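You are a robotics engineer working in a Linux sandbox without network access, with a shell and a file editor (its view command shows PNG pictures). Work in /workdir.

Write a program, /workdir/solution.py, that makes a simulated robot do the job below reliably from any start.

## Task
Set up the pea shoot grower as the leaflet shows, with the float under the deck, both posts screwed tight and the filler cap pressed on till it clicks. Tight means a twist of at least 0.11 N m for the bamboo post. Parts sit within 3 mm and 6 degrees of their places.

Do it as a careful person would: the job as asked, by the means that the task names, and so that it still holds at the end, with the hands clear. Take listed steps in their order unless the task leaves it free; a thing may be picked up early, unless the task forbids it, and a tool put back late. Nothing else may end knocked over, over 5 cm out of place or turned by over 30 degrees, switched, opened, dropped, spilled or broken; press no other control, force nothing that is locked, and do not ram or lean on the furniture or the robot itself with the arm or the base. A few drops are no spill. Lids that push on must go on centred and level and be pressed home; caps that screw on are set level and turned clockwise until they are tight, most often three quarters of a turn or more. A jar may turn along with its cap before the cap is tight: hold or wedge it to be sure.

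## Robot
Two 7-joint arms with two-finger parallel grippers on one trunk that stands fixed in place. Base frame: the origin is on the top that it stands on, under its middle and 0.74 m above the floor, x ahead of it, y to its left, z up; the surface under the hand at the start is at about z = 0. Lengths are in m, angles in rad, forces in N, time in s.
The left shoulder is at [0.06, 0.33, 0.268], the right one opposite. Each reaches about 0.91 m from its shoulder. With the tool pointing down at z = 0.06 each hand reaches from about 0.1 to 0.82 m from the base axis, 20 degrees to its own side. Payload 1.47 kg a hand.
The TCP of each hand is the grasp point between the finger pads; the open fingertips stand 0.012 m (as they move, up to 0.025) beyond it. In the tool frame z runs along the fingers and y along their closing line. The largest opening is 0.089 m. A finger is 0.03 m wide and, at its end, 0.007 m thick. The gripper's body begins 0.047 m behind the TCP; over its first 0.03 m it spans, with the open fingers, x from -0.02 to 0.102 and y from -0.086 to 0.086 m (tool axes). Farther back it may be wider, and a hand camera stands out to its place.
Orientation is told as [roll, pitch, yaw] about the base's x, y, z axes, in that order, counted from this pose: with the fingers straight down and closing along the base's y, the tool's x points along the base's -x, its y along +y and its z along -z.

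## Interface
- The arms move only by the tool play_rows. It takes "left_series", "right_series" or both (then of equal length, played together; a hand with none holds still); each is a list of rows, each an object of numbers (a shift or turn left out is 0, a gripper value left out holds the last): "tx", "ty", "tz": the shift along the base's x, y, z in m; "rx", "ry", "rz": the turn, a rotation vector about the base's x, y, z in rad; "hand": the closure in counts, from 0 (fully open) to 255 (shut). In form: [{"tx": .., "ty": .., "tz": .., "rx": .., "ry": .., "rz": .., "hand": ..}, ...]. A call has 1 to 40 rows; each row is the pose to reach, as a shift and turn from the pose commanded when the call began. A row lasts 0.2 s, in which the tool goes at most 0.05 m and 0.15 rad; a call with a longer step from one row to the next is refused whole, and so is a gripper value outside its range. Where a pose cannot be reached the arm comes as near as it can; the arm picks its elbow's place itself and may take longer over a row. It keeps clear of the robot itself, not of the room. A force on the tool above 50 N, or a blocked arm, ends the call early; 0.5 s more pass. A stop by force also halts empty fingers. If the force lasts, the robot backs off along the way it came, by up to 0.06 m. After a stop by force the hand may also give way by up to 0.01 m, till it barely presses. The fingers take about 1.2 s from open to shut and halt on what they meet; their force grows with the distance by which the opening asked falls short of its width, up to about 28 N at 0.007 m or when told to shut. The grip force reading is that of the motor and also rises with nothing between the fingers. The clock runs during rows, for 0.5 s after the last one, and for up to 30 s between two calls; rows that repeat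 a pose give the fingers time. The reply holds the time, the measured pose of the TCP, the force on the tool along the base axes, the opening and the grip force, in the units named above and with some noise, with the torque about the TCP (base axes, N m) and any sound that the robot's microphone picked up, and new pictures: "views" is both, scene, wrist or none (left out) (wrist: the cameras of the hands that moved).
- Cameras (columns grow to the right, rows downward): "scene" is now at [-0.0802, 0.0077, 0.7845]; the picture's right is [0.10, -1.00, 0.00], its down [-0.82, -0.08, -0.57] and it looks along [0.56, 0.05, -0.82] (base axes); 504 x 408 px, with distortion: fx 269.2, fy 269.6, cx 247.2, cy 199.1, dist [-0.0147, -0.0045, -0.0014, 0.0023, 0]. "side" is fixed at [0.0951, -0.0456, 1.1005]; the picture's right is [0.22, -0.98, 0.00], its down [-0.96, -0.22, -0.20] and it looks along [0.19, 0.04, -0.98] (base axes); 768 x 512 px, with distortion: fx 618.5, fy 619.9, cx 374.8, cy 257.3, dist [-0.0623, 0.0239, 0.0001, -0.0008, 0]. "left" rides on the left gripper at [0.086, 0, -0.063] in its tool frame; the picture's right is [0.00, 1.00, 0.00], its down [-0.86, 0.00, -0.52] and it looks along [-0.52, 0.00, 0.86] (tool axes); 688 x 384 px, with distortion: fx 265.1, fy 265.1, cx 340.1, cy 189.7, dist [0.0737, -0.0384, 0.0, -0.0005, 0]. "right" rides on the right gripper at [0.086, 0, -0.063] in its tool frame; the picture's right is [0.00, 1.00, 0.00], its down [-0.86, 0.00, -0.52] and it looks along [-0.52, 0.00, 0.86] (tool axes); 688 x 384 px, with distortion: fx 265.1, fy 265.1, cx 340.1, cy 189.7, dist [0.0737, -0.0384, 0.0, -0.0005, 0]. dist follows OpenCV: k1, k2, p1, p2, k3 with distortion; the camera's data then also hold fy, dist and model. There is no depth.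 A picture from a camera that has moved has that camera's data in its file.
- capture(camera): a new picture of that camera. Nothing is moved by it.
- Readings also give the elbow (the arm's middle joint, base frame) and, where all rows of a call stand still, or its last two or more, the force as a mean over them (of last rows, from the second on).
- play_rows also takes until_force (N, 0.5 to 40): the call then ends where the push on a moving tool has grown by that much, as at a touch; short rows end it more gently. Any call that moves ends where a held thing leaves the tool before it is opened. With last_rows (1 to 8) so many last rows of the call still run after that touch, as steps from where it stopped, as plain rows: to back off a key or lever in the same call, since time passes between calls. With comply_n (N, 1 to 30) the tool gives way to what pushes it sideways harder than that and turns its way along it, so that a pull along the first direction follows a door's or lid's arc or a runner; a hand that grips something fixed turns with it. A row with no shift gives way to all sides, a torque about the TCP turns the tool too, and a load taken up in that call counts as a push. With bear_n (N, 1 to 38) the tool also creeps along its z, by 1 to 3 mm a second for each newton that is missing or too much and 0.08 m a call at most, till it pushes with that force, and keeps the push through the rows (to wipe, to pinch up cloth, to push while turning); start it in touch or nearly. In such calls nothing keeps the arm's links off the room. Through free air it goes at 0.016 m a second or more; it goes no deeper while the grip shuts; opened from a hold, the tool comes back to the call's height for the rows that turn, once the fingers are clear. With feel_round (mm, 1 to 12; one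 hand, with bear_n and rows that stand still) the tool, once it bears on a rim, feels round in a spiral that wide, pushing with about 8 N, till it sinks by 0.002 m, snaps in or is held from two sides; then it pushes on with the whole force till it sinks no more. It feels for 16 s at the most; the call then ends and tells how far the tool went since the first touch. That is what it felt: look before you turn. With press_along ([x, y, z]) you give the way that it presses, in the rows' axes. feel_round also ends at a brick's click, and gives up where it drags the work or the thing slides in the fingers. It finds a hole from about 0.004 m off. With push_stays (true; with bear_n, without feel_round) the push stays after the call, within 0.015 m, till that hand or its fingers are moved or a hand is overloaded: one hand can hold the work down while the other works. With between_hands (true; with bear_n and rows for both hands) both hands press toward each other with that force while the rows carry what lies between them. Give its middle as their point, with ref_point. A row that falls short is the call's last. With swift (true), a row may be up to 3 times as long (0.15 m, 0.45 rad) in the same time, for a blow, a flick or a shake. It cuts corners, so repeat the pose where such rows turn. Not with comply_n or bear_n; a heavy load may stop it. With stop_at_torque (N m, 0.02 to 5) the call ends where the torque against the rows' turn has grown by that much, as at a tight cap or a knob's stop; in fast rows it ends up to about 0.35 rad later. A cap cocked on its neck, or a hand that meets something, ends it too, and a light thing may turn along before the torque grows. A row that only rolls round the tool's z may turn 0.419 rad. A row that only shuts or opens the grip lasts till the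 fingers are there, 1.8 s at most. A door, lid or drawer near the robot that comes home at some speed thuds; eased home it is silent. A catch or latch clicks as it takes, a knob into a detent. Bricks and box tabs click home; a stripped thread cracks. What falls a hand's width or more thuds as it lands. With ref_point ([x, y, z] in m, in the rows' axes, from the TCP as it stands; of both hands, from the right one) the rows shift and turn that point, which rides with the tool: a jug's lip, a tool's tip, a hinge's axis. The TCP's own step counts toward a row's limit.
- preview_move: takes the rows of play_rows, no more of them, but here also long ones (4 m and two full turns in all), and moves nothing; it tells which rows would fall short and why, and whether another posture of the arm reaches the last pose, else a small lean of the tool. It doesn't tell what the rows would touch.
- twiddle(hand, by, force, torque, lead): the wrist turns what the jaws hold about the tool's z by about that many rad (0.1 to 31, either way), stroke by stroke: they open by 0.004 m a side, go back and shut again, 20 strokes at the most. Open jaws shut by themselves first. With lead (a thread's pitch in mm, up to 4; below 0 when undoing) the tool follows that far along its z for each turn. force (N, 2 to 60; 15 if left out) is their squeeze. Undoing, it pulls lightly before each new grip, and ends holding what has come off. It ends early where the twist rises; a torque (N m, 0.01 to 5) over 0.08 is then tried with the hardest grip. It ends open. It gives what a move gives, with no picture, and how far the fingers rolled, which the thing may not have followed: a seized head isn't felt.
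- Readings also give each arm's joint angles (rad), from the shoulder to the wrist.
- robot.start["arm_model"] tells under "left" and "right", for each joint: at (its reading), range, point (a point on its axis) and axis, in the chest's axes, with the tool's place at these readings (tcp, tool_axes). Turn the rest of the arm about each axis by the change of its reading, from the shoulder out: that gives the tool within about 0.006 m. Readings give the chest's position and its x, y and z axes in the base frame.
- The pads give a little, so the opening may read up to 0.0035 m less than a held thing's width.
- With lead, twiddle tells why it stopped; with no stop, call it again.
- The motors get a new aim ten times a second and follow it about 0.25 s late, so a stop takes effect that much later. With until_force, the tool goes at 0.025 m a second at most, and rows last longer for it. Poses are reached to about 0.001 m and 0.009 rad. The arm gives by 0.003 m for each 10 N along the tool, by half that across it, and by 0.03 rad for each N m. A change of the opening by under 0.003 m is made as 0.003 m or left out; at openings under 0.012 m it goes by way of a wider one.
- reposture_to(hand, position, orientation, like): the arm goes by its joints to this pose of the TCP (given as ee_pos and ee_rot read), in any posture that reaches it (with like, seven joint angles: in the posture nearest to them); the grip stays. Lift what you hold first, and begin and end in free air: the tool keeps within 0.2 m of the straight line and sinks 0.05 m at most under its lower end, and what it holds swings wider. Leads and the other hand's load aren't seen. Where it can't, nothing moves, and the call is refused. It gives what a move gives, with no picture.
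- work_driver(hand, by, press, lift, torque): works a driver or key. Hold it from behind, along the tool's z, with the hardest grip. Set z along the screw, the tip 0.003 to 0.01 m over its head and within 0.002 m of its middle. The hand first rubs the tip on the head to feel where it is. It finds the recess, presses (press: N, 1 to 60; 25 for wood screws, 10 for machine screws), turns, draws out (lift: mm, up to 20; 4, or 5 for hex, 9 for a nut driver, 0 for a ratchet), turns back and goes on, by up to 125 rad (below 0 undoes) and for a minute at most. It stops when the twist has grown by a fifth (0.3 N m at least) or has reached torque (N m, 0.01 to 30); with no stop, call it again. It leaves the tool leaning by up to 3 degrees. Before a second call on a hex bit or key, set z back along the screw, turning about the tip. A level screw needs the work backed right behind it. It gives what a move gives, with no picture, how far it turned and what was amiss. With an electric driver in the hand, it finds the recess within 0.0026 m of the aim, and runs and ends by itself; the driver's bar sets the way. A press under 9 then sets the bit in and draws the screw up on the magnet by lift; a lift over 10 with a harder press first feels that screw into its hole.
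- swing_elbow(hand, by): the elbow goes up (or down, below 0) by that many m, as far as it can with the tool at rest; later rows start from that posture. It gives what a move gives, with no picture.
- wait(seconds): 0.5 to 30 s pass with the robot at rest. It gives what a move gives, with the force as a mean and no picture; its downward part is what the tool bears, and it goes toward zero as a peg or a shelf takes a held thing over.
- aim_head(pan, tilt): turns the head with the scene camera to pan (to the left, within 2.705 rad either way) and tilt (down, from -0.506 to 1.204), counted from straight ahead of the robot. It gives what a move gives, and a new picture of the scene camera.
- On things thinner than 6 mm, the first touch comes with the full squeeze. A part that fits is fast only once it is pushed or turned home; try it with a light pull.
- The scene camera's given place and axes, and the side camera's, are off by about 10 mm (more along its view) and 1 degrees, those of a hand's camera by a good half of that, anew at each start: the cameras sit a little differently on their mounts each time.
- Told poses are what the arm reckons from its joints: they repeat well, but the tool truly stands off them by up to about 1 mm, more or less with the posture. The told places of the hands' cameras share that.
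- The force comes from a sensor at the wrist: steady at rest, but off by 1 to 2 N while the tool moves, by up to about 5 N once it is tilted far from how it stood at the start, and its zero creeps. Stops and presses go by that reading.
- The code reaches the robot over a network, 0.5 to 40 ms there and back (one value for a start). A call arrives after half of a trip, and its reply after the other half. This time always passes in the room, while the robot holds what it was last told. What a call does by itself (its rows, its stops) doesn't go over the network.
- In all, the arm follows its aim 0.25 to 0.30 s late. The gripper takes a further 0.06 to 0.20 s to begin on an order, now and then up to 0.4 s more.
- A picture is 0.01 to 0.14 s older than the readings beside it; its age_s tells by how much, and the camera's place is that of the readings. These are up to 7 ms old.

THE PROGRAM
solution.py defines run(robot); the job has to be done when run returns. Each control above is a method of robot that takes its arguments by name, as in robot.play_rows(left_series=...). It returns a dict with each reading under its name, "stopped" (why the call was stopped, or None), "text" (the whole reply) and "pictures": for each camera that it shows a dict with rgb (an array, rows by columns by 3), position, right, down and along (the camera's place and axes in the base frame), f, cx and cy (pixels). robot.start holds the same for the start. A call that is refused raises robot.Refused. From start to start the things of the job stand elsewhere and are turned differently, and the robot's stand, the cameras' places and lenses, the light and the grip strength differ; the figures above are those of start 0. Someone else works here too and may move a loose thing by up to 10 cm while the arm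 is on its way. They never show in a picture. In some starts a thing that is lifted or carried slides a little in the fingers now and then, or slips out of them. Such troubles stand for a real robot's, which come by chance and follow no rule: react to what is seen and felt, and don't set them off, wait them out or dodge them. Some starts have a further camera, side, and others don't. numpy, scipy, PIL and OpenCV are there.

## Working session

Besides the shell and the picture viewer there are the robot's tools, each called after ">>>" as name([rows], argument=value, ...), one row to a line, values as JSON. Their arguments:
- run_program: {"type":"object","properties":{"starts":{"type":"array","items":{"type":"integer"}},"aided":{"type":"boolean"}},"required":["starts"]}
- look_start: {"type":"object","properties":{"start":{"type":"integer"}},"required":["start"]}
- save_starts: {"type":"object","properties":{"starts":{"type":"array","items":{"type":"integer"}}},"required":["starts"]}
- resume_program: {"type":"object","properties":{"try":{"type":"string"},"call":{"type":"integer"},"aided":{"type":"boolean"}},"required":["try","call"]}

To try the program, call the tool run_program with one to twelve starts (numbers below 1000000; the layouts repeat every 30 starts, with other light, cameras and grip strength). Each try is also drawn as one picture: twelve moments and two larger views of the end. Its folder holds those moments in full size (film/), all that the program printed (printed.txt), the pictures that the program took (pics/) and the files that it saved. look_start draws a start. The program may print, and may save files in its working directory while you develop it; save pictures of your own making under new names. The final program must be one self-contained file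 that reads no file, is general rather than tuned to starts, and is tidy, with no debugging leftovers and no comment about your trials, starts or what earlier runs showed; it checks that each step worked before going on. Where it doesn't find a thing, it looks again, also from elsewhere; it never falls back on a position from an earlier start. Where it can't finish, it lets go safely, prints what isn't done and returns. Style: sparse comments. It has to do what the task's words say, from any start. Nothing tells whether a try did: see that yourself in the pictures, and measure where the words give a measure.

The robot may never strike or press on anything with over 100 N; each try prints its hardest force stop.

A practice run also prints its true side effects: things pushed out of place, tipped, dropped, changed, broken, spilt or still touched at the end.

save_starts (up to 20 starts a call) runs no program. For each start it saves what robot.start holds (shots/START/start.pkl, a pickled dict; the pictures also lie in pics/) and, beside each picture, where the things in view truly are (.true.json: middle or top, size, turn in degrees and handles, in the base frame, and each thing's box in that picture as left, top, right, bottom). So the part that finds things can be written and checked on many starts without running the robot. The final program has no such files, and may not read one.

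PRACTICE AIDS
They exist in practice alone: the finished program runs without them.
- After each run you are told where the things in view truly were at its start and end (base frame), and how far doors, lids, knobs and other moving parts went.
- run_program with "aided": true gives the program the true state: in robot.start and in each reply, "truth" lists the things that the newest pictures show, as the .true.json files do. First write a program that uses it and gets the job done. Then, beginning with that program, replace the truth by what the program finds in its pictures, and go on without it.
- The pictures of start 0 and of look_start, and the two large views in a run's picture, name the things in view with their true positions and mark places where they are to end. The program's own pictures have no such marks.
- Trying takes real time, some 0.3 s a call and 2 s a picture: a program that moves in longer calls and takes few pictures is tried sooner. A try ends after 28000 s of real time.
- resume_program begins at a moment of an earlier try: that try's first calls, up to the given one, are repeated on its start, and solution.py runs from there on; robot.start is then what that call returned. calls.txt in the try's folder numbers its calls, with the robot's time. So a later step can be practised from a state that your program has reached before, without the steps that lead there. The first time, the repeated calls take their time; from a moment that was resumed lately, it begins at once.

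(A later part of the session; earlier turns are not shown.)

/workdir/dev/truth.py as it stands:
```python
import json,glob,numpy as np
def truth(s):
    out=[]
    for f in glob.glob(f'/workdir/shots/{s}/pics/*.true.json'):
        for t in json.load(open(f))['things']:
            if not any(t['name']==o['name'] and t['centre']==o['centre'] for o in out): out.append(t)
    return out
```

```bash
cd /workdir && cat src/35_mount.py src/40_arm.py
```

```text
def shared_features(views):
    """For each pair of views, the bearings of the marks that both show."""
    sift = cv2.SIFT_create(contrastThreshold=0.012, enable_precise_upscale=True)
    marks = [sift.detectAndCompute(cv2.cvtColor(v.rgb, cv2.COLOR_RGB2GRAY), None) for v in views]
    pairs = []
    for (u, (ku, du)), (v, (kv, dv)) in combinations(zip(views, marks), 2):
        if min(len(ku), len(kv)) < 2:
            continue
        alike = [a for a, b in cv2.BFMatcher().knnMatch(du, dv, k=2) if a.distance < 0.72 * b.distance]
        pixels = np.array([ku[m.queryIdx].pt + kv[m.trainIdx].pt for m in alike]).reshape(-1, 4)
        pixels = pixels[np.linalg.norm(pixels[:, :2] - pixels[:, 2:], axis=1) > 6]
        if len(pixels) > 3:
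            pairs.append((u, v, u.bearings(pixels[:, :2]), v.bearings(pixels[:, 2:])))
    return pairs


def solve_mount(views):
    """The camera's mount at which rays to the same marks meet, its doubt (m), and the marks."""
    pairs = shared_features(views)
    if not pairs:
        return np.zeros(6), np.inf, np.zeros((0, 3))

    def rays(mount):
        for view in views:
            view.remount(mount)
        return [np.vstack(c) for c in zip(*[(a @ u.pose[:3, :3].T, b @ v.pose[:3, :3].T, 0 * a + u.eye, 0 * a + v.eye)
                                            for u, v, a, b in pairs])]

    def misses(mount):
        a, b, p, q = rays(mount)
        na, nb = np.cross(q - p, a), np.cross(q - p, b)
        return views[0].f[0] * (na * b).sum(1) / np.sqrt((na ** 2 + nb ** 2).sum(1) + 1e-12)

    mount = np.zeros(6)
    for scale in (3, 1, 0.4):
        result = least_squares(lambda m: np.r_[misses(m), 40 * m], mount, loss="cauchy", f_scale=scale, x_scale=0.01)
        mount = result.x
    doubt = 0.4 * np.sqrt(np.trace(np.linalg.pinv(result.jac.T @ result.jac)[:3, :3]))
    a, b, p, q = rays(mount)
    normal = np.cross(a, b)
    depth = (np.cross(q - p, b) * normal).sum(1) / ((normal ** 2).sum(1) + 1e-12)
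    good = (np.abs(misses(mount)) < 0.7) & (np.linalg.norm(normal, axis=1) > 0.15) & (depth > 0.05)
    return mount, doubt, (p + a * depth[:, None])[good]


def leaning_board(marks):
    """Points that fill the sloping plane on which most marks lie: the leaflet."""
    marks = marks[(marks[:, 0] > 0.45) & (marks[:, 2] > 0.02)]
    if len(marks) < 20:
        return np.zeros((0, 3))
    trios = marks[np.random.default_rng(0).integers(len(marks), size=(300, 3))]
    normals = unit(np.cross(trios[:, 1] - trios[:, 0], trios[:, 2] - trios[:, 0]))
    on = np.abs(marks @ normals.T - (normals * trios[:, 0]).sum(1)) < 0.004
    marks = marks[on[:, np.argmax(on.sum(0) * (np.abs(normals[:, 0]) > 0.5))]]
    slope = np.linalg.lstsq(np.c_[marks[:, 1:], np.ones(len(marks))], marks[:, 0], rcond=None)[0]
    low, high = np.percentile(marks[:, 1], [0.5, 99.5])
    y, z = np.mgrid[low - 0.05:high + 0.05:0.008, 0:0.32:0.008].reshape(2, -1)
    return np.c_[slope[0] * y + slope[1] * z + slope[2], y, z]


OPEN = 0.0888
GRID = np.r_[[MM] * 3, [np.radians(0.5)] * 3]
ROW_KEYS = ("tx", "ty", "tz", "rx", "ry", "rz")


class Failed(Exception):
    pass


def posed(numbers):
    return frame(numbers[:3], Rotation.from_euler("xyz", numbers[3:]).as_matrix() @ DOWN)


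def facing(T):
    return heading(T[:3, :3] @ DOWN)


def turn_between(A, B):
    return Rotation.from_matrix(B[:3, :3] @ A[:3, :3].T).as_rotvec()


class Arm:
    def __init__(self, robot, side):
        self.robot, self.side = robot, side
        self.sign = 1 if side == "left" else -1
        self.shoulder = np.array([0.06, 0.33 * self.sign])
        self.mount, self.bias, self.wood = np.zeros(6), np.zeros(6), None
        self.read(robot.start)

    def read(self, reply):
        self.reply = reply
        self.told = np.r_[self.reading("ee_pos"), self.reading("ee_rot")]
        self.opening = float(self.reading("width"))
        return reply

    def reading(self, name):
        return np.array(self.reply[f"{self.side}_{name}"], float)

    @property
    def pose(self):
        return nudged(posed(self.told), self.bias, self.told[:3])

    def azimuth(self, p):
        return np.arctan2(p[1] - self.shoulder[1], p[0] - self.shoulder[0])

    def twist(self, T):
        """About the last joint's angle: zero when the camera faces the arm's own shoulder."""
        return wrap(facing(T) - self.azimuth(T[:3, 3]) - np.pi)

    def between(self, A, B, stride):
        """Poses along the line from A to B, turning the way that the wrist's range allows."""
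        t = np.linspace(0, 1, 101)[:, None]
        p = A[:3, 3] + t * (B[:3, 3] - A[:3, 3])
        twists = self.twist(A), self.twist(B)
        yaw = self.azimuth(p.T)[:, None] + np.pi + twists[0] + t * (twists[1] - twists[0])
        leans = [Rotation.from_matrix(spin(-UP * facing(T)) @ T[:3, :3] @ DOWN).as_rotvec() for T in (A, B)]
        turns = Rotation.from_rotvec(yaw * UP) * Rotation.from_rotvec(leans[0] + t * (leans[1] - leans[0]))
        steps = np.maximum(np.linalg.norm(np.diff(p, axis=0), axis=1) / stride, (turns[1:] * turns[:-1].inv()).magnitude() / 0.12)
        run = np.r_[0, np.cumsum(steps + 1e-9)]
        at = np.interp(np.linspace(0, run[-1], int(np.ceil(run[-1] - 1e-3)) + 1)[1:-1], run, t[:, 0])
        return [frame(A[:3, 3] + s * (B[:3, 3] - A[:3, 3]), R @ DOWN) for s, R in zip(at, Slerp(t[:, 0], turns)(np.r_[at, 1]).as_matrix())] + [B]

    def rows(self, poses):
        here = self.pose
        return [dict(zip(ROW_KEYS, map(float, np.r_[T[:3, 3] - here[:3, 3], turn_between(here, T)]))) for T in poses]

    def play(self, rows, **options):
        return self.read(self.robot.play_rows(**{self.side + "_series": rows}, **options))

    def follow(self, poses, opening=None, views=None, **options):
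        """Plays the poses in as few calls as will do. Tells whether nothing stopped the arm."""
        while poses:
            turned = np.cumsum([np.linalg.norm(turn_between(A, B)) for A, B in zip([self.pose] + poses, poses)])
            n = min(40, np.searchsorted(turned, 2.8))
            rows, poses = self.rows(poses[:n]), poses[n:]
            if opening is not None:
                rows[0]["hand"] = self.counts(opening)
            shown = {"views": views} if views and not poses else {}
            if self.play(rows, **shown, **options)["stopped"]:
                return False
            if poses:
                poses = self.between(self.pose, poses[0], 0.04) + poses[1:]
        return True

    def move(self, *targets, stride=0.04, hold=0, **options):
        poses = []
        for A, B in zip((self.pose,) + targets, targets):
            poses += self.between(A, B, stride) + [B]
        return self.follow(poses[:-1] + [poses[-1]] * hold, **options)

    def snapped(self, T, point=np.zeros(3)):
        """The pose that the motors can hold and that best puts the tool's point where T has it."""
        T = nudged(T, -self.bias, T[:3, 3])
        angles = wrap(Rotation.from_matrix(T[:3, :3] @ DOWN).as_euler("xyz") - self.told[3:])
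        S = posed(np.r_[0, 0, 0, self.told[3:] + np.round(angles / GRID[3:]) * GRID[3:]])
        S[:3, 3] = self.told[:3] + np.round((apply(T, point) - apply(S, point) - self.told[:3]) / MM) * MM
        return nudged(S, self.bias, S[:3, 3])

    def reaches(self, *targets):
        poses = []
        for A, B in zip((self.pose,) + targets, targets):
            poses += self.between(A, B, 0.04)[::-4][::-1]
        reply = self.robot.preview_move(**{self.side + "_series": self.rows(poses[-40:])})
        if 'every row' not in reply['text']: print('  preview', reply['text'][:300])  #D
        return not any("fall short" in key and value for key, value in reply.items())

    @staticmethod
    def counts(opening):
        return int(np.clip(round((OPEN - opening) / OPEN * 255), 0, 255))

    def grip(self, opening):
        self.play([{"hand": self.counts(opening)}, {}])
        return self.opening

    def look(self, *targets, **options):
        """Moves, comes to rest and takes a picture with the hand's camera."""
        self.move(*(targets or [self.pose]), hold=2, views="wrist", **options)
        pictures = self.reply.get("pictures") or {}
        picture = pictures.get(self.side) or self.robot.capture(camera=self.side)["pictures"][self.side]
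        view = View(picture, self.mount, self.opening)
        view.wood = self.wood
        self.bias = np.r_[view.tool[:3, 3] - self.told[:3], turn_between(posed(self.told), view.tool)]
        keep_view(self, picture)  #D
        return view

    def unwind(self):
        """Brings the arm into its plain posture, elbow up, over its own side of the table."""
        joints = self.reading("joint angles")
        if abs(self.sign * joints[6] - self.twist(self.pose)) > 2 or abs(self.twist(self.pose)) > 2.9 or abs(self.told[1]) > 0.55:
            self.read(self.robot.reposture_to(hand=self.side, position=[0.36, 0.36 * self.sign, 0.33], orientation=[0, 0, 0.6 * self.sign],
                                              like=[0, -0.4, 0, 2.1, 0, 1.4, -2.5]))

    def viewpoint(self, x, y, z, yaw, lean=0.0, ahead=0.0):
        """A pose given for the left arm, mirrored for the right; ahead swings the fingers forward."""
        return frame((x, y * self.sign, z), spin([0, -ahead, 0]) @ tool_axes(yaw * self.sign, lean))
```

```bash
cd /workdir && cat src/50_plan.py src/60_job.py
```

```text
class Thing:
    def __init__(self, part, pose):
        self.part, self.pose = part, pose


class Body:
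    """Convex solids that ride with the tool."""

    def __init__(self, solids):
        planes = [np.unique(np.round(ConvexHull(s).equations, 5), axis=0) for s in solids]
        self.planes, self.first = np.vstack(planes), np.cumsum([0] + [len(p) for p in planes[:-1]])
        self.corners = np.vstack(solids)
        self.low, self.high = self.corners.min(0) - 0.03, self.corners.max(0) + 0.03

    def clearance(self, T, cloud, floor=0.0):
        q = apply(inverse(T), cloud)
        q = q[((q > self.low) & (q < self.high)).all(1)]
        nearest = np.maximum.reduceat(q @ self.planes[:, :3].T + self.planes[:, 3], self.first, axis=1).min(initial=0.03)
        return min(nearest, apply(T, self.corners)[:, 2].min() - floor)


def palm_solids(opening):
    w = opening / MM / 2
    return [box(-10, 10, -w - 47, w + 47, -75, -42), np.r_[box(-24, 28, -52, 52, -46, -45), box(-38, 38, -55, 55, -145, -95)],
            box(-56, -30, -17, 17, -122, -78), box(20, 110, -20, 20, -105, -50), box(-52, 52, -52, 52, -330, -145)]


class Hold:
    """Where a part is gripped: the point that the fingertips reach (mm), and its width there."""

    def __init__(self, point, width, turns=(0.0,)):
        self.point, self.width, self.turns = np.array(point) * MM, width * MM, turns
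        self.wide, self.loose = self.width + 0.018, self.width + 0.008

    def grasp(self, turn, lean):
        """The tool's pose in the part's frame."""
        R = tool_axes(turn, lean)
        pads = self.point + UP * (0.008 * np.cos(lean) + min(0.016 * abs(np.sin(lean)), 0.005))
        return frame(pads - R[:, 2] * (fingertip(self.width) - 0.008), R)


BALANCED = np.arctan2(-NECK[1], -NECK[0]) + np.pi / 2
HOLDS = {FLOAT: Hold((0, 0, 58), 5), CAP: Hold((0, 0, 2.5), 31), POST: Hold((0, 0, 90), 22), POT: Hold((0, 0, 47), 54),
         SEEDLING: Hold((0, 0, 41), 36), DOME: Hold((0, 0, 66.5), 17.5), RAIL: Hold((-20, 0, 1.5), 24, (0.0,)),
         DECK: Hold((*NECK, 8.5), 22, (BALANCED, BALANCED + np.pi))}


def strain(arm, T):
    """How awkward a tool pose is for the arm; infinite where it is out of reach."""
    wrist = T[:3, 3] - 0.27 * T[:3, 2] - np.r_[arm.shoulder, 0.268]
    near, twist = np.linalg.norm(wrist[:2]), abs(arm.twist(T))
    if near < 0.185 or np.linalg.norm(wrist) > 0.71 or twist > 2.85:
        return np.inf
    return max(0.215 - near, 0) * 30 + max(twist - 2.3, 0) * 2 + 0.03 * twist


def ranked_poses(arm, part, pose, grasp, opening, cloud):
    """The tool poses that hold the part at pose in that grasp, with their costs, best first."""
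    fingers, palm = Body(finger_solids(opening)), Body(palm_solids(opening))
    cloud = cloud[np.linalg.norm(cloud[:, :2] - pose[:2, 3], axis=1) < 0.3]
    ranked = []
    for k in range(part.ways):
        T = pose @ flat(0, 0, 0, 2 * np.pi * k / part.ways) @ grasp
        cost = strain(arm, T)
        if cost < np.inf:
            close, wide = fingers.clearance(T, cloud, -0.004), palm.clearance(T, cloud, 0.012)
            if close > 0.0005 and wide > 0.003:
                ranked.append((cost + 2 * max(1 - close / 0.006, 0) + 2 * max(1 - wide / 0.02, 0), T))
    return sorted(ranked, key=lambda r: r[0])


def route(arm, goal, cloud, opening, load=()):
    """Waypoints up, across and down to goal, crossing at the least height that is clear."""
    here = arm.pose
    body = Body(finger_solids(opening) + palm_solids(opening) + list(load))
    for height in np.arange(min(here[2, 3], goal[2, 3]), 0.42, 0.015):
        A, B = (moved(T, z=max(height - T[2, 3], 0)) for T in (here, goal))
        if all(body.clearance(T, cloud, 0.015) > 0.016 for T in [A] + arm.between(A, B, 0.02)):
            break
    return [T for T, other in ((A, here), (B, goal)) if T[2, 3] > other[2, 3] + MM] + [goal]


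PARK = (0.36, 0.40, 0.33, 0.6)
OVER_MIDDLE = (0.34, 0.02, 0.28, 0.0, -0.4)
OVER_TRAY = [(0.40, 0.33, 0.28, 2.9), (0.33, 0.36, 0.28, 1.57, -0.4)]
AT_LEAFLET = [(0.44, 0.12, 0.28, 0.1, 0, 0.2), (0.44, -0.06, 0.21, -0.2), (0.44, -0.03, 0.21, 0.4, 0, 0.45), (0.46, -0.04, 0.26, 0.9, 0, 0.1),
              (0.47, 0.0, 0.22, 1.57, 0, 0.5), (0.46, 0.1, 0.28, 2.2, 0, 0.6), (0.46, 0.03, 0.22, 2.7, 0, 0.8)]
KIT = {"left": [(DECK, 0.020, 1), (RAIL, 0.012, 1), (FLOAT, 0.004, 1), (CAP, 0.004, 1), (POST, 0.004, 2)],
       "right": [(POT, 0.004, 3), (SEEDLING, 0.004, 3), (DOME, 0.004, 3)]}


class Job:
    def __init__(self, robot):
        self.robot = robot
        self.left, self.right = Arm(robot, "left"), Arm(robot, "right")
        self.trough, self.loose, self.fitted = None, [], []
        self.board = np.zeros((0, 3))

    def cloud(self, without=None):
        things = [t for t in [self.trough] + self.fitted + self.loose if t and t is not without]
        return np.vstack([self.board] + [apply(t.pose, t.part.cloud) for t in things])

    def way(self, arm, goal, opening=None, load=None):
        solids = [apply(inverse(arm.pose) @ load.pose, s) for s in load.part.bulk] if load else []
        return route(arm, goal, self.cloud(load), max(arm.opening, opening or 0), solids)

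    def park(self, arm):
        arm.move(*self.way(arm, arm.viewpoint(*PARK)))

    def prepare(self):
        for arm in (self.left, self.right):
            arm.unwind()
        self.left.move(self.left.viewpoint(*PARK))
        for arm in (self.right, self.left):
            views = [arm.look(arm.viewpoint(*p)) for p in [OVER_MIDDLE] + AT_LEAFLET + OVER_TRAY]
            arm.mount, doubt, marks = solve_mount(views)
            print('MOUNT', arm.side, arm.mount * 1000, doubt * 1000, len(marks))  #D
            arm.wood = wood_tone(views[:1] + views[-2:])
            for view in views:
                view.wood = arm.wood
            self.board = max(self.board, leaning_board(marks), key=len)
            self.survey(arm, views[-2:])
            if arm is self.right:
                self.park(arm)
        self.trough = Thing(TROUGH, search(TROUGH, views[:1], standing(TROUGH, 0), (0.15, 0.5, -0.25, 0.3))[0])
        self.inspect(self.left)

    def survey(self, arm, views):
        area = (0.12, 0.58, *sorted((-0.02 * arm.sign, 0.66 * arm.sign)))
        for part, z, count in KIT[arm.side]:
            self.loose = [t for t in self.loose if t.part is not part]
            self.loose += [Thing(part, T) for T in search(part, views, standing(part, z), area, count)]

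    def inspect(self, arm):
        """Looks straight down on the trough and updates its place."""
        eye = self.trough.pose[:3, 3] + UP * 0.27
        body, cloud, poses = Body(finger_solids(OPEN) + palm_solids(OPEN)), self.cloud(), []
        for k, rise in product((1, 3), (0, 0.03, 0.06, 0.09)):
            R = tool_axes(heading(self.trough.pose) + k * np.pi / 2, -0.5)
            T = frame(eye + UP * rise - R @ CAMERA[:3, 3], R)
            poses.append((strain(arm, T) + 10 * rise + 9 * (body.clearance(T, cloud) < 0.016), T))
        view = arm.look(*self.way(arm, min(poses, key=lambda p: p[0])[1], OPEN), opening=OPEN)
        self.track_trough(view, 0.004)
        return view

    def track_trough(self, view, slack):
        view = view.without(t for t in self.fitted if t.part not in (DECK, FLOAT))
        T, share = fit(TROUGH, self.trough.pose, [view], [slack, slack, 0, 0, 0, 8 * slack], (6, 4, 2.5, 2))
        print('  trough', show(T), 'share %.2f' % share, 'moved', (T[:2, 3] - self.trough.pose[:2, 3]) * 1000)  #D
        change = T @ inverse(self.trough.pose)
        for thing in [self.trough] + self.fitted:
            thing.pose = change @ thing.pose
        for deck in (t for t in self.fitted if t.part is DECK):
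            T, share = fit(DECK_HOLES, deck.pose, [view], [MM, MM, 0, 0, 0, 0.006], (4, 2.5, 2))
            print('  deck', show(inverse(self.trough.pose) @ T), 'share %.2f' % share)  #D
            deck.pose = T

    def plan(self, arm, thing, seat):
        """The grasp, and the tool's poses for taking the thing and for setting it on its seat."""
        hold, cloud, plans = HOLDS[thing.part], self.cloud(thing), []
        for turn, lean in product(hold.turns, (0, 0.15, -0.15, 0.3, 0.45)):
            grasp = hold.grasp(turn, lean)
            picks = ranked_poses(arm, thing.part, thing.pose, grasp, hold.wide, cloud)
            places = ranked_poses(arm, thing.part, seat, grasp, hold.loose, cloud) if picks else []
            plans += [(a + b + 2 * abs(lean), A, B) for (a, A), (b, B) in product(picks[:3], places[:1])]
        for cost, A, B in sorted(plans, key=lambda p: p[0])[:10]:
            print('  plan %.2f' % cost, show(A @ frame(R=DOWN)), show(B @ frame(R=DOWN)))  #D
            if arm.reaches(moved(A, z=0.06), A):
                return A, B
        raise Failed(f"no way to take the {thing.part.name}")

    def take(self, arm, thing, tool):
        part, hold = thing.part, HOLDS[thing.part]
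        grasp = inverse(thing.pose) @ tool
        view = arm.look(*self.way(arm, moved(tool, z=part.height - hold.point[2] + 0.022), hold.wide), opening=hold.wide)
        turn = 0 if part.round else 0.02
        thing.pose, share = fit(part, thing.pose, [view], [0.003, 0.003, 0.001, turn, turn, turn], (8, 5, 3, 2, 2))
        print('  close look', show(thing.pose), 'share %.2f' % share)  #D
        tool = arm.snapped(thing.pose @ grasp)
        arm.move(moved(tool, z=arm.pose[2, 3] - tool[2, 3] - 0.012))
        arm.move(arm.snapped(thing.pose @ grasp), stride=0.004, until_force=4)
        arm.grip(0)
        held = inverse(arm.pose) @ thing.pose
        held[1, 3] -= apply(held, hold.point)[1]
        return held

    def carry(self, arm, thing, held, tool):
        thing.pose = arm.pose @ held
        view = arm.look(*self.way(arm, tool, load=thing), stride=0.03)
        return self.in_hand(arm, thing, held, view)

    def in_hand(self, arm, thing, held, view):
        pivot = apply(view.tool @ held, HOLDS[thing.part].point + UP * 0.008)
        thing.pose, share = fit(thing.part, view.tool @ held, [view], [MM, MM / 2, MM, 0.01, 0.03, 0.01 * (not thing.part.round)],
                                (8, 5, 3, 2, 2), pivot, view.tool[:3, :3])
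        print('  in hand', show(inverse(view.tool @ held) @ thing.pose), 'share %.2f' % share)  #D
        self.track_trough(view.without([thing]), 0.0015)
        return inverse(view.tool) @ thing.pose

    def aim(self, arm, part, held, seat):
        """The tool pose that has the held part at the seat."""
        off, period = wrap(heading(arm.pose @ held) - heading(seat)), 2 * np.pi / part.ways
        tool = seat @ flat(0, 0, 0, off if part.round else np.round(off / period) * period) @ inverse(held)
        return arm.snapped(tool, held[:3, 3])

    def lower(self, arm, part, held, seat, force=3.5, past=0.003):
        """Lowers the held part until it bears. Tells how far it then is above its seat."""
        tool = self.aim(arm, part, held, seat)
        arm.move(moved(tool, z=np.round(arm.pose[2, 3] - tool[2, 3], 3)))
        arm.move(moved(self.aim(arm, part, held, seat), z=-past), stride=0.0015, until_force=force)
        print('  lowered to', show(inverse(seat) @ arm.pose @ held))  #D
        return (arm.pose @ held)[2, 3] - seat[2, 3]


def run(robot):
    pass
```

```bash
cd /workdir && cat dev/head.py dev/build.py dev/lib.py dev/log.sh dev/mont.py; for i in 2 3 4 5; do echo "--- t$i"; cat tmp/t$i.py | cut -c1-260; done; ls runs; nproc; free -g
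```

```text
import pickle, time, builtins, traceback
np.set_printoptions(linewidth=220, suppress=True, precision=4)
_log = None
_shots = []
def print(*a):
    global _log
    _log = _log or open('log.txt', 'w')
    _log.write(' '.join(map(str, a)) + '\n'); _log.flush()
def say(*a):
    print(*a); builtins.print(*a)
def show(T):
    return '[%.1f %.1f %.1f | yaw %.1f tilt %.2f,%.2f]' % (*(T[:3, 3] * 1000), np.degrees(heading(T)), *np.degrees(T[:2, 2]))
def keep_view(arm, picture):
    print('  view', len(_shots), arm.side, 'bias', np.round(arm.bias * 1000, 1))
    _shots.append((str(len(_shots)), arm.side, picture, {k: v for k, v in arm.reply.items() if k != 'pictures'}, arm.mount))
class Spy:
    def __init__(s, robot): s._r = robot; s.start = robot.start; s.Refused = robot.Refused; s.n = 0
    def __getattr__(s, name):
        f = getattr(s._r, name)
        def call(**k):
            s.n += 1
            r = f(**k)
            if name in ('preview_move', 'capture'): return r
            h = k.get('hand') or ('left' if 'left_series' in k else 'right')
            o = {a: (len(b) if a.endswith('series') else b) for a, b in k.items()}
            plain = ('ee_pos', 'ee_rot', 'contact_force', 'torque', 'width', 'gripper_force', 'joint angles', 'elbow', 'mean force', "tool's z of")
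            extra = {a: b for a, b in r.items() if a not in ('t', 'text', 'pictures', 'truth', 'chest position', 'chest axes', 'head pan, tilt') and not a.endswith(plain) and b is not None}
            print('#%d t%.0f' % (s.n, r['t']), name, o, '->', r[h + '_ee_pos'], r[h + '_ee_rot'], 'F', r.get(h + '_mean force', r[h + '_contact_force']), 'M', r[h + '_torque'], 'w', r[h + '_width'], r[h + '_gripper_force'], 'j', np.round(r[h + '_joint angles'], 1), extra or '')
            return r
        return call
import sys, glob, re
src = [open(f).read() for f in sorted(glob.glob('/workdir/src/*.py'))]
if len(sys.argv) > 1 and sys.argv[1] == 'final':
    text = ''.join(l for l in ''.join(src).splitlines(True) if not l.rstrip().endswith('#D'))
else:
    text = src[0] + open('/workdir/dev/head.py').read() + ''.join(src[1:])
    if len(sys.argv) > 1: text += '\n\n' + open(sys.argv[1]).read()
    text += '''

_run = run
def run(robot):
    t0 = time.time()
    try:
        _run(Spy(robot))
    except Exception:
        say(traceback.format_exc())
    finally:
        pickle.dump(_shots, open('shots.pkl', 'wb')); say('real %.0f cpu %.0f' % (time.time() - t0, time.process_time()))
'''
open('/workdir/solution.py', 'w').write(text)
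compile(text, 'solution.py', 'exec')
import sys, glob, pickle, json, time
sys.path.insert(0, '/workdir/dev')
for f in sorted(glob.glob('/workdir/src/*.py')):
    exec(compile(''.join(l if not l.rstrip().endswith('#D') else '\n' for l in open(f)), f, 'exec'))
np.set_printoptions(linewidth=220, suppress=True, precision=2)
from truth import truth
def show(T): return '[%.1f %.1f %.1f | yaw %.1f tilt %.2f,%.2f]' % (*(T[:3, 3] * 1000), np.degrees(heading(T)), *np.degrees(T[:2, 2]))
NAMES = {'grower trough': TROUGH, 'water float': FLOAT, 'pot deck': DECK, 'plant pot': POT, 'seedling': SEEDLING, 'seedling dome': DOME, 'bamboo rail': RAIL, 'filler cap': CAP, 'bamboo post': POST}
def true_things(st):
    out = []
    for t in truth(st % 30):
        if t['name'] not in NAMES: continue
        p = NAMES[t['name']]; T = flat(*t['centre'][:2], t['foot_top_z'][0], np.radians(t['yaw']))
        if p is TROUGH: T = T @ frame((0, -0.015, 0))
        out.append((p, T))
    return out
def load(run):
    S = pickle.load(open(f'/workdir/runs/{run}/shots.pkl', 'rb'))
    M = {}
    for l in open(f'/workdir/runs/{run}/log.txt'):
        if l.startswith('MOUNT'): M[l.split()[1]] = np.array(l[l.index('[') + 1:l.index(']')].split(), float) / 1000
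    V = []
    for s in S:
        v = View(s[2], M.get(s[1], s[4]), s[3][s[1] + '_width']); v.side = s[1]; v.reply = s[3]; V.append(v)
    return V
def draw(v, items, scale=1.1, tag=''):
    im = cv2.resize(np.ascontiguousarray(v.rgb[:, :, ::-1]), None, fx=scale, fy=scale, interpolation=cv2.INTER_CUBIC)
    for part, T in items:
        P, px, n = outline(part, T, v)
        for p in (px + 0.5) * scale - 0.5: cv2.circle(im, tuple(np.round(p * 16).astype(int)), 8, (0, 0, 255), -1, cv2.LINE_AA, 4)
    im = np.ascontiguousarray(im[::-1, ::-1]); cv2.putText(im, str(tag), (5, 20), 0, 0.6, (0, 255, 255), 2)
    return im
def sheet(ims, cols=2, out='/workdir/tmp/a.png'):
    ims = list(ims)
    while len(ims) % cols: ims.append(ims[0] * 0)
    cv2.imwrite(out, np.vstack([np.hstack(ims[i:i + cols]) for i in range(0, len(ims), cols)]))
#!/bin/bash
grep -v -e ' cand ' -e '^left_' -e '^right_' -e '^chest' -e '^head' -e '^t: ' $1/log.txt | sed "s/'stopped': \"stopped in row \([0-9]*\) ([a-z]* hand): the force on the tool changed by as much.*/TOUCH \1/; s/play_rows//; s/'left_series'/L/; s/'right_series'/R/; s/j \[[^]]*\]//; s/'ref_point': \[[^]]*\]/ref/; s/, 'views': 'wrist'//; s/, 'press_along': \[0, 0, -1\]//"
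import sys,pickle,cv2,numpy as np
def mont(shots, idx, out, cols=2, scale=1.15, flip=True):
    ims=[]
    for i in idx:
        im=shots[i][2]['rgb'][:,:,::-1]
        if flip: im=im[::-1,::-1]
        im=cv2.resize(np.ascontiguousarray(im),(int(688*scale),int(384*scale)),interpolation=cv2.INTER_CUBIC)
        cv2.putText(im,f'{i} {shots[i][0]}',(5,20),0,0.6,(0,0,255),2); ims.append(im)
    while len(ims)%cols: ims.append(ims[0]*0)
    cv2.imwrite(out,np.vstack([np.hstack(ims[i:i+cols]) for i in range(0,len(ims),cols)]))
if __name__=='__main__':
    s=pickle.load(open(sys.argv[1],'rb'))
    mont(s,eval(sys.argv[2]),'tmp/a.png' if len(sys.argv)<4 else sys.argv[3])
--- t2
def run(robot):
    j = Job(robot); j.prepare(); a = j.left
    for part, carrier, off, hover in ((FLOAT, TROUGH, (*STEM, 4), 0.035), (DECK, TROUGH, (0, 0, 60), 0.04), (CAP, DECK, (*NECK, 10), 0.024)):
        print('==', part.name)
        thing = next(t for t in j.loose if t.part is part)
        seat = lambda: next(t for t in [j.trough] + j.fitted if t.part is carrier).pose @ frame(np.array(off) * MM)
        A, B = j.plan(a, thing, seat())
        held = j.take(a, thing, A)
        held = j.carry(a, thing, held, moved(B, z=hover))
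        j.lower(a, part, held, seat())
        if part is CAP:
            for f in (15, 25, 35):
                a.play([{}] * 6, bear_n=f, press_along=[0, 0, -1])
                print(a.reply['text'][:600] if 'click' in a.reply['text'] else '')
                if 'click' in a.reply['text']: break
        a.look()
        a.grip(HOLDS[part].loose)
        j.loose.remove(thing); thing.pose = seat(); j.fitted.append(thing)
        j.inspect(a)
    pickle.dump((j.trough.pose, [(t.part.name, t.pose) for t in j.fitted], [(t.part.name, t.pose) for t in j.loose], j.board, [(x.mount, x.wood) for x in (j.left, j.right)]), open('state.pkl', 'wb'))
--- t3
import base64
STATE = 'gASVovQAAAAAAAAojBZudW1weS5fY29yZS5tdWx0aWFycmF5lIwMX3JlY29uc3RydWN0lJOUjAVudW1weZSMB25kYXJyYXmUk5RLAIWUQwFilIeUUpQoSwFLBEsEhpRoA4wFZHR5cGWUk5SMAmY4lImIh5RSlChLA4wBPJROTk5K/////0r/////SwB0lGKJQ4AmKGB3Vp+3P8A5a54M3e8/AAAAAAAAAAC3VWdNjjjUP+A2a54M3e+/3SR
def restore(robot):
    j = Job(robot); robot.n = 59
    tp, fitted, loose, j.board, arms = pickle.loads(base64.b64decode(STATE))
    P = {p.name: p for p in HOLDS}
    j.trough = Thing(TROUGH, tp); j.fitted = [Thing(P[n], moved(T, z=0.004 + 0.0025 * (n == 'filler cap'))) for n, T in fitted]; j.loose = [Thing(P[n], T) for n, T in loose]
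    for a, (m, w) in zip((j.left, j.right), arms): a.mount, a.wood = m, w
    return j
def run(robot):
    j = restore(robot); a = j.left; j.inspect(a)
    for k, stud in enumerate(STUDS):
        part = POST
        thing = min((t for t in j.loose if t.part is part), key=lambda t: t.pose[1, 3])
        seat = lambda: j.trough.pose @ frame(np.array((*stud, 70)) * MM)
        A, B = j.plan(a, thing, seat())
        held = j.take(a, thing, A)
        held = j.carry(a, thing, held, moved(B, z=0.028))
        j.lower(a, part, held, seat())
        a.look()
        a.play([{}] * 5, bear_n=5, press_along=[0, 0, -1]); print('   post', show(inverse(seat()) @ a.pose @ held))
        ref = list(map(float, (a.pose @ held)[:3, 3] - a.pose[:3, 3]))
        for i in range(3):
            a.play([{'rz': -0.1 * (n + 1)} for n in range(5)] + [{'rz': -0.5}] * 2, bear_n=5, press_along=[0, 0, -1], ref_point=list(map(float, (a.pose @ held)[:3, 3] - a.pose[:3, 3])), stop_at_torque=0.15)
            print('   post', show(inverse(seat()) @ a.pose @ held))
        a.grip(0.034)
        a.look()
        j.loose.remove(thing); thing.pose = seat(); j.fitted.append(thing)
        T = ranked_poses(a, POST, seat(), HOLDS[POST].grasp(0, 0), 0.034, j.cloud(thing))[0][1]
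        a.move(a.snapped(T)); a.move(a.snapped(T))
        for i in range(3):
            a.read(robot.twiddle(hand='left', by=12, force=30, torque=0.16, lead=1.25)); print(a.reply['text'][:900])
            break
        a.look()
        j.inspect(a)
--- t4
import base64
STATE = 'gASVovQAAAAAAAAojBZudW1weS5fY29yZS5tdWx0aWFycmF5lIwMX3JlY29uc3RydWN0lJOUjAVudW1weZSMB25kYXJyYXmUk5RLAIWUQwFilIeUUpQoSwFLBEsEhpRoA4wFZHR5cGWUk5SMAmY4lImIh5RSlChLA4wBPJROTk5K/////0r/////SwB0lGKJQ4AmKGB3Vp+3P8A5a54M3e8/AAAAAAAAAAC3VWdNjjjUP+A2a54M3e+/3SR
def restore(robot):
    j = Job(robot); robot.n = 100
    tp, fitted, loose, j.board, arms = pickle.loads(base64.b64decode(STATE))
    P = {p.name: p for p in HOLDS}
    j.trough = Thing(TROUGH, tp); j.fitted = [Thing(P[n], moved(T, z=0.004 + 0.0025 * (n == 'filler cap'))) for n, T in fitted]; j.loose = [Thing(P[n], T) for n, T in loose]
    for a, (m, w) in zip((j.left, j.right), arms): a.mount, a.wood = m, w
    return j
def run(robot):
    j = restore(robot); a = j.left
    for i in range(3):
        a.read(robot.twiddle(hand='left', by=20, force=30, torque=0.16, lead=1.25)); print(a.reply['text'][:900])
        if a.reply['fingers rolled'] < 19: break
    a.look()
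    a.grip(0)
    a.play([{}] * 4)
    for i in range(6):
        a.play([{'rz': -0.01}, {'rz': -0.02}] + [{'rz': -0.02}] * 3)
    a.grip(0.034); a.play([{}] * 4)
    a.look()
--- t5
import base64
STATE = 'gASVovQAAAAAAAAojBZudW1weS5fY29yZS5tdWx0aWFycmF5lIwMX3JlY29uc3RydWN0lJOUjAVudW1weZSMB25kYXJyYXmUk5RLAIWUQwFilIeUUpQoSwFLBEsEhpRoA4wFZHR5cGWUk5SMAmY4lImIh5RSlChLA4wBPJROTk5K/////0r/////SwB0lGKJQ4AmKGB3Vp+3P8A5a54M3e8/AAAAAAAAAAC3VWdNjjjUP+A2a54M3e+/3SR
def restore(robot):
    j = Job(robot); robot.n = 100
    tp, fitted, loose, j.board, arms = pickle.loads(base64.b64decode(STATE))
    P = {p.name: p for p in HOLDS}
    j.trough = Thing(TROUGH, tp); j.fitted = [Thing(P[n], moved(T, z=0.004 + 0.0025 * (n == 'filler cap'))) for n, T in fitted]; j.loose = [Thing(P[n], T) for n, T in loose]
    for a, (m, w) in zip((j.left, j.right), arms): a.mount, a.wood = m, w
    return j
def run(robot):
    j = restore(robot); a = j.left
    j.loose = [t for t in j.loose if t.part is not POST]
    j.fitted += [Thing(POST, j.trough.pose @ frame(np.array((*s, 72)) * MM)) for s in STUDS]
    a.move(moved(a.pose, z=0.08)); j.park(a); a = j.right; j.inspect(a)
    steps = [(p, DECK, (*s, z), h) for p, z, h in ((POT, -41, 0.055), (SEEDLING, -38, 0.065), (DOME, 4, 0.045)) for s in POT_SEATS[:2]] + [(RAIL, TROUGH, (0, 72.8, 186), 0.028)]
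    for part, carrier, off, hover in steps:
        print('==', part.name)
        if part is RAIL: j.park(a); a = j.left
        thing = max((t for t in j.loose if t.part is part), key=lambda t: t.pose[1, 3])
        seat = lambda: next(t for t in [j.trough] + j.fitted if t.part is carrier).pose @ frame(np.array(off) * MM)
        drop = 0.0145 if part is SEEDLING else 0
        A, B = j.plan(a, thing, moved(seat(), z=drop))
        held = j.take(a, thing, A)
        held = j.carry(a, thing, held, moved(B, z=hover - drop))
        j.lower(a, part, held, moved(seat(), z=drop), past=0 if drop else 0.003)
        a.grip(HOLDS[part].loose)
        j.loose.remove(thing); thing.pose = seat(); j.fitted.append(thing)
        v = a.look(moved(a.pose, z=0.05))
        T, share = fit(part, thing.pose, [v], [.002, .002, .001, .02, .02, .01 * (not part.round)]); print('  check', show(inverse(thing.pose) @ T), share)
    j.inspect(a)
003_start0
004_start0
005_start0
005_start19
005_start24
006_start0
006_start24
006_start7
007_start0
008_start0
009_start0
010_start1
010_start19
010_start27
011_start0
012_start0
013_start0
014_start0
2
               total        used        free      shared  buff/cache   available
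Mem:               3           0           3           0           0           3
Swap:              0           0           0
```

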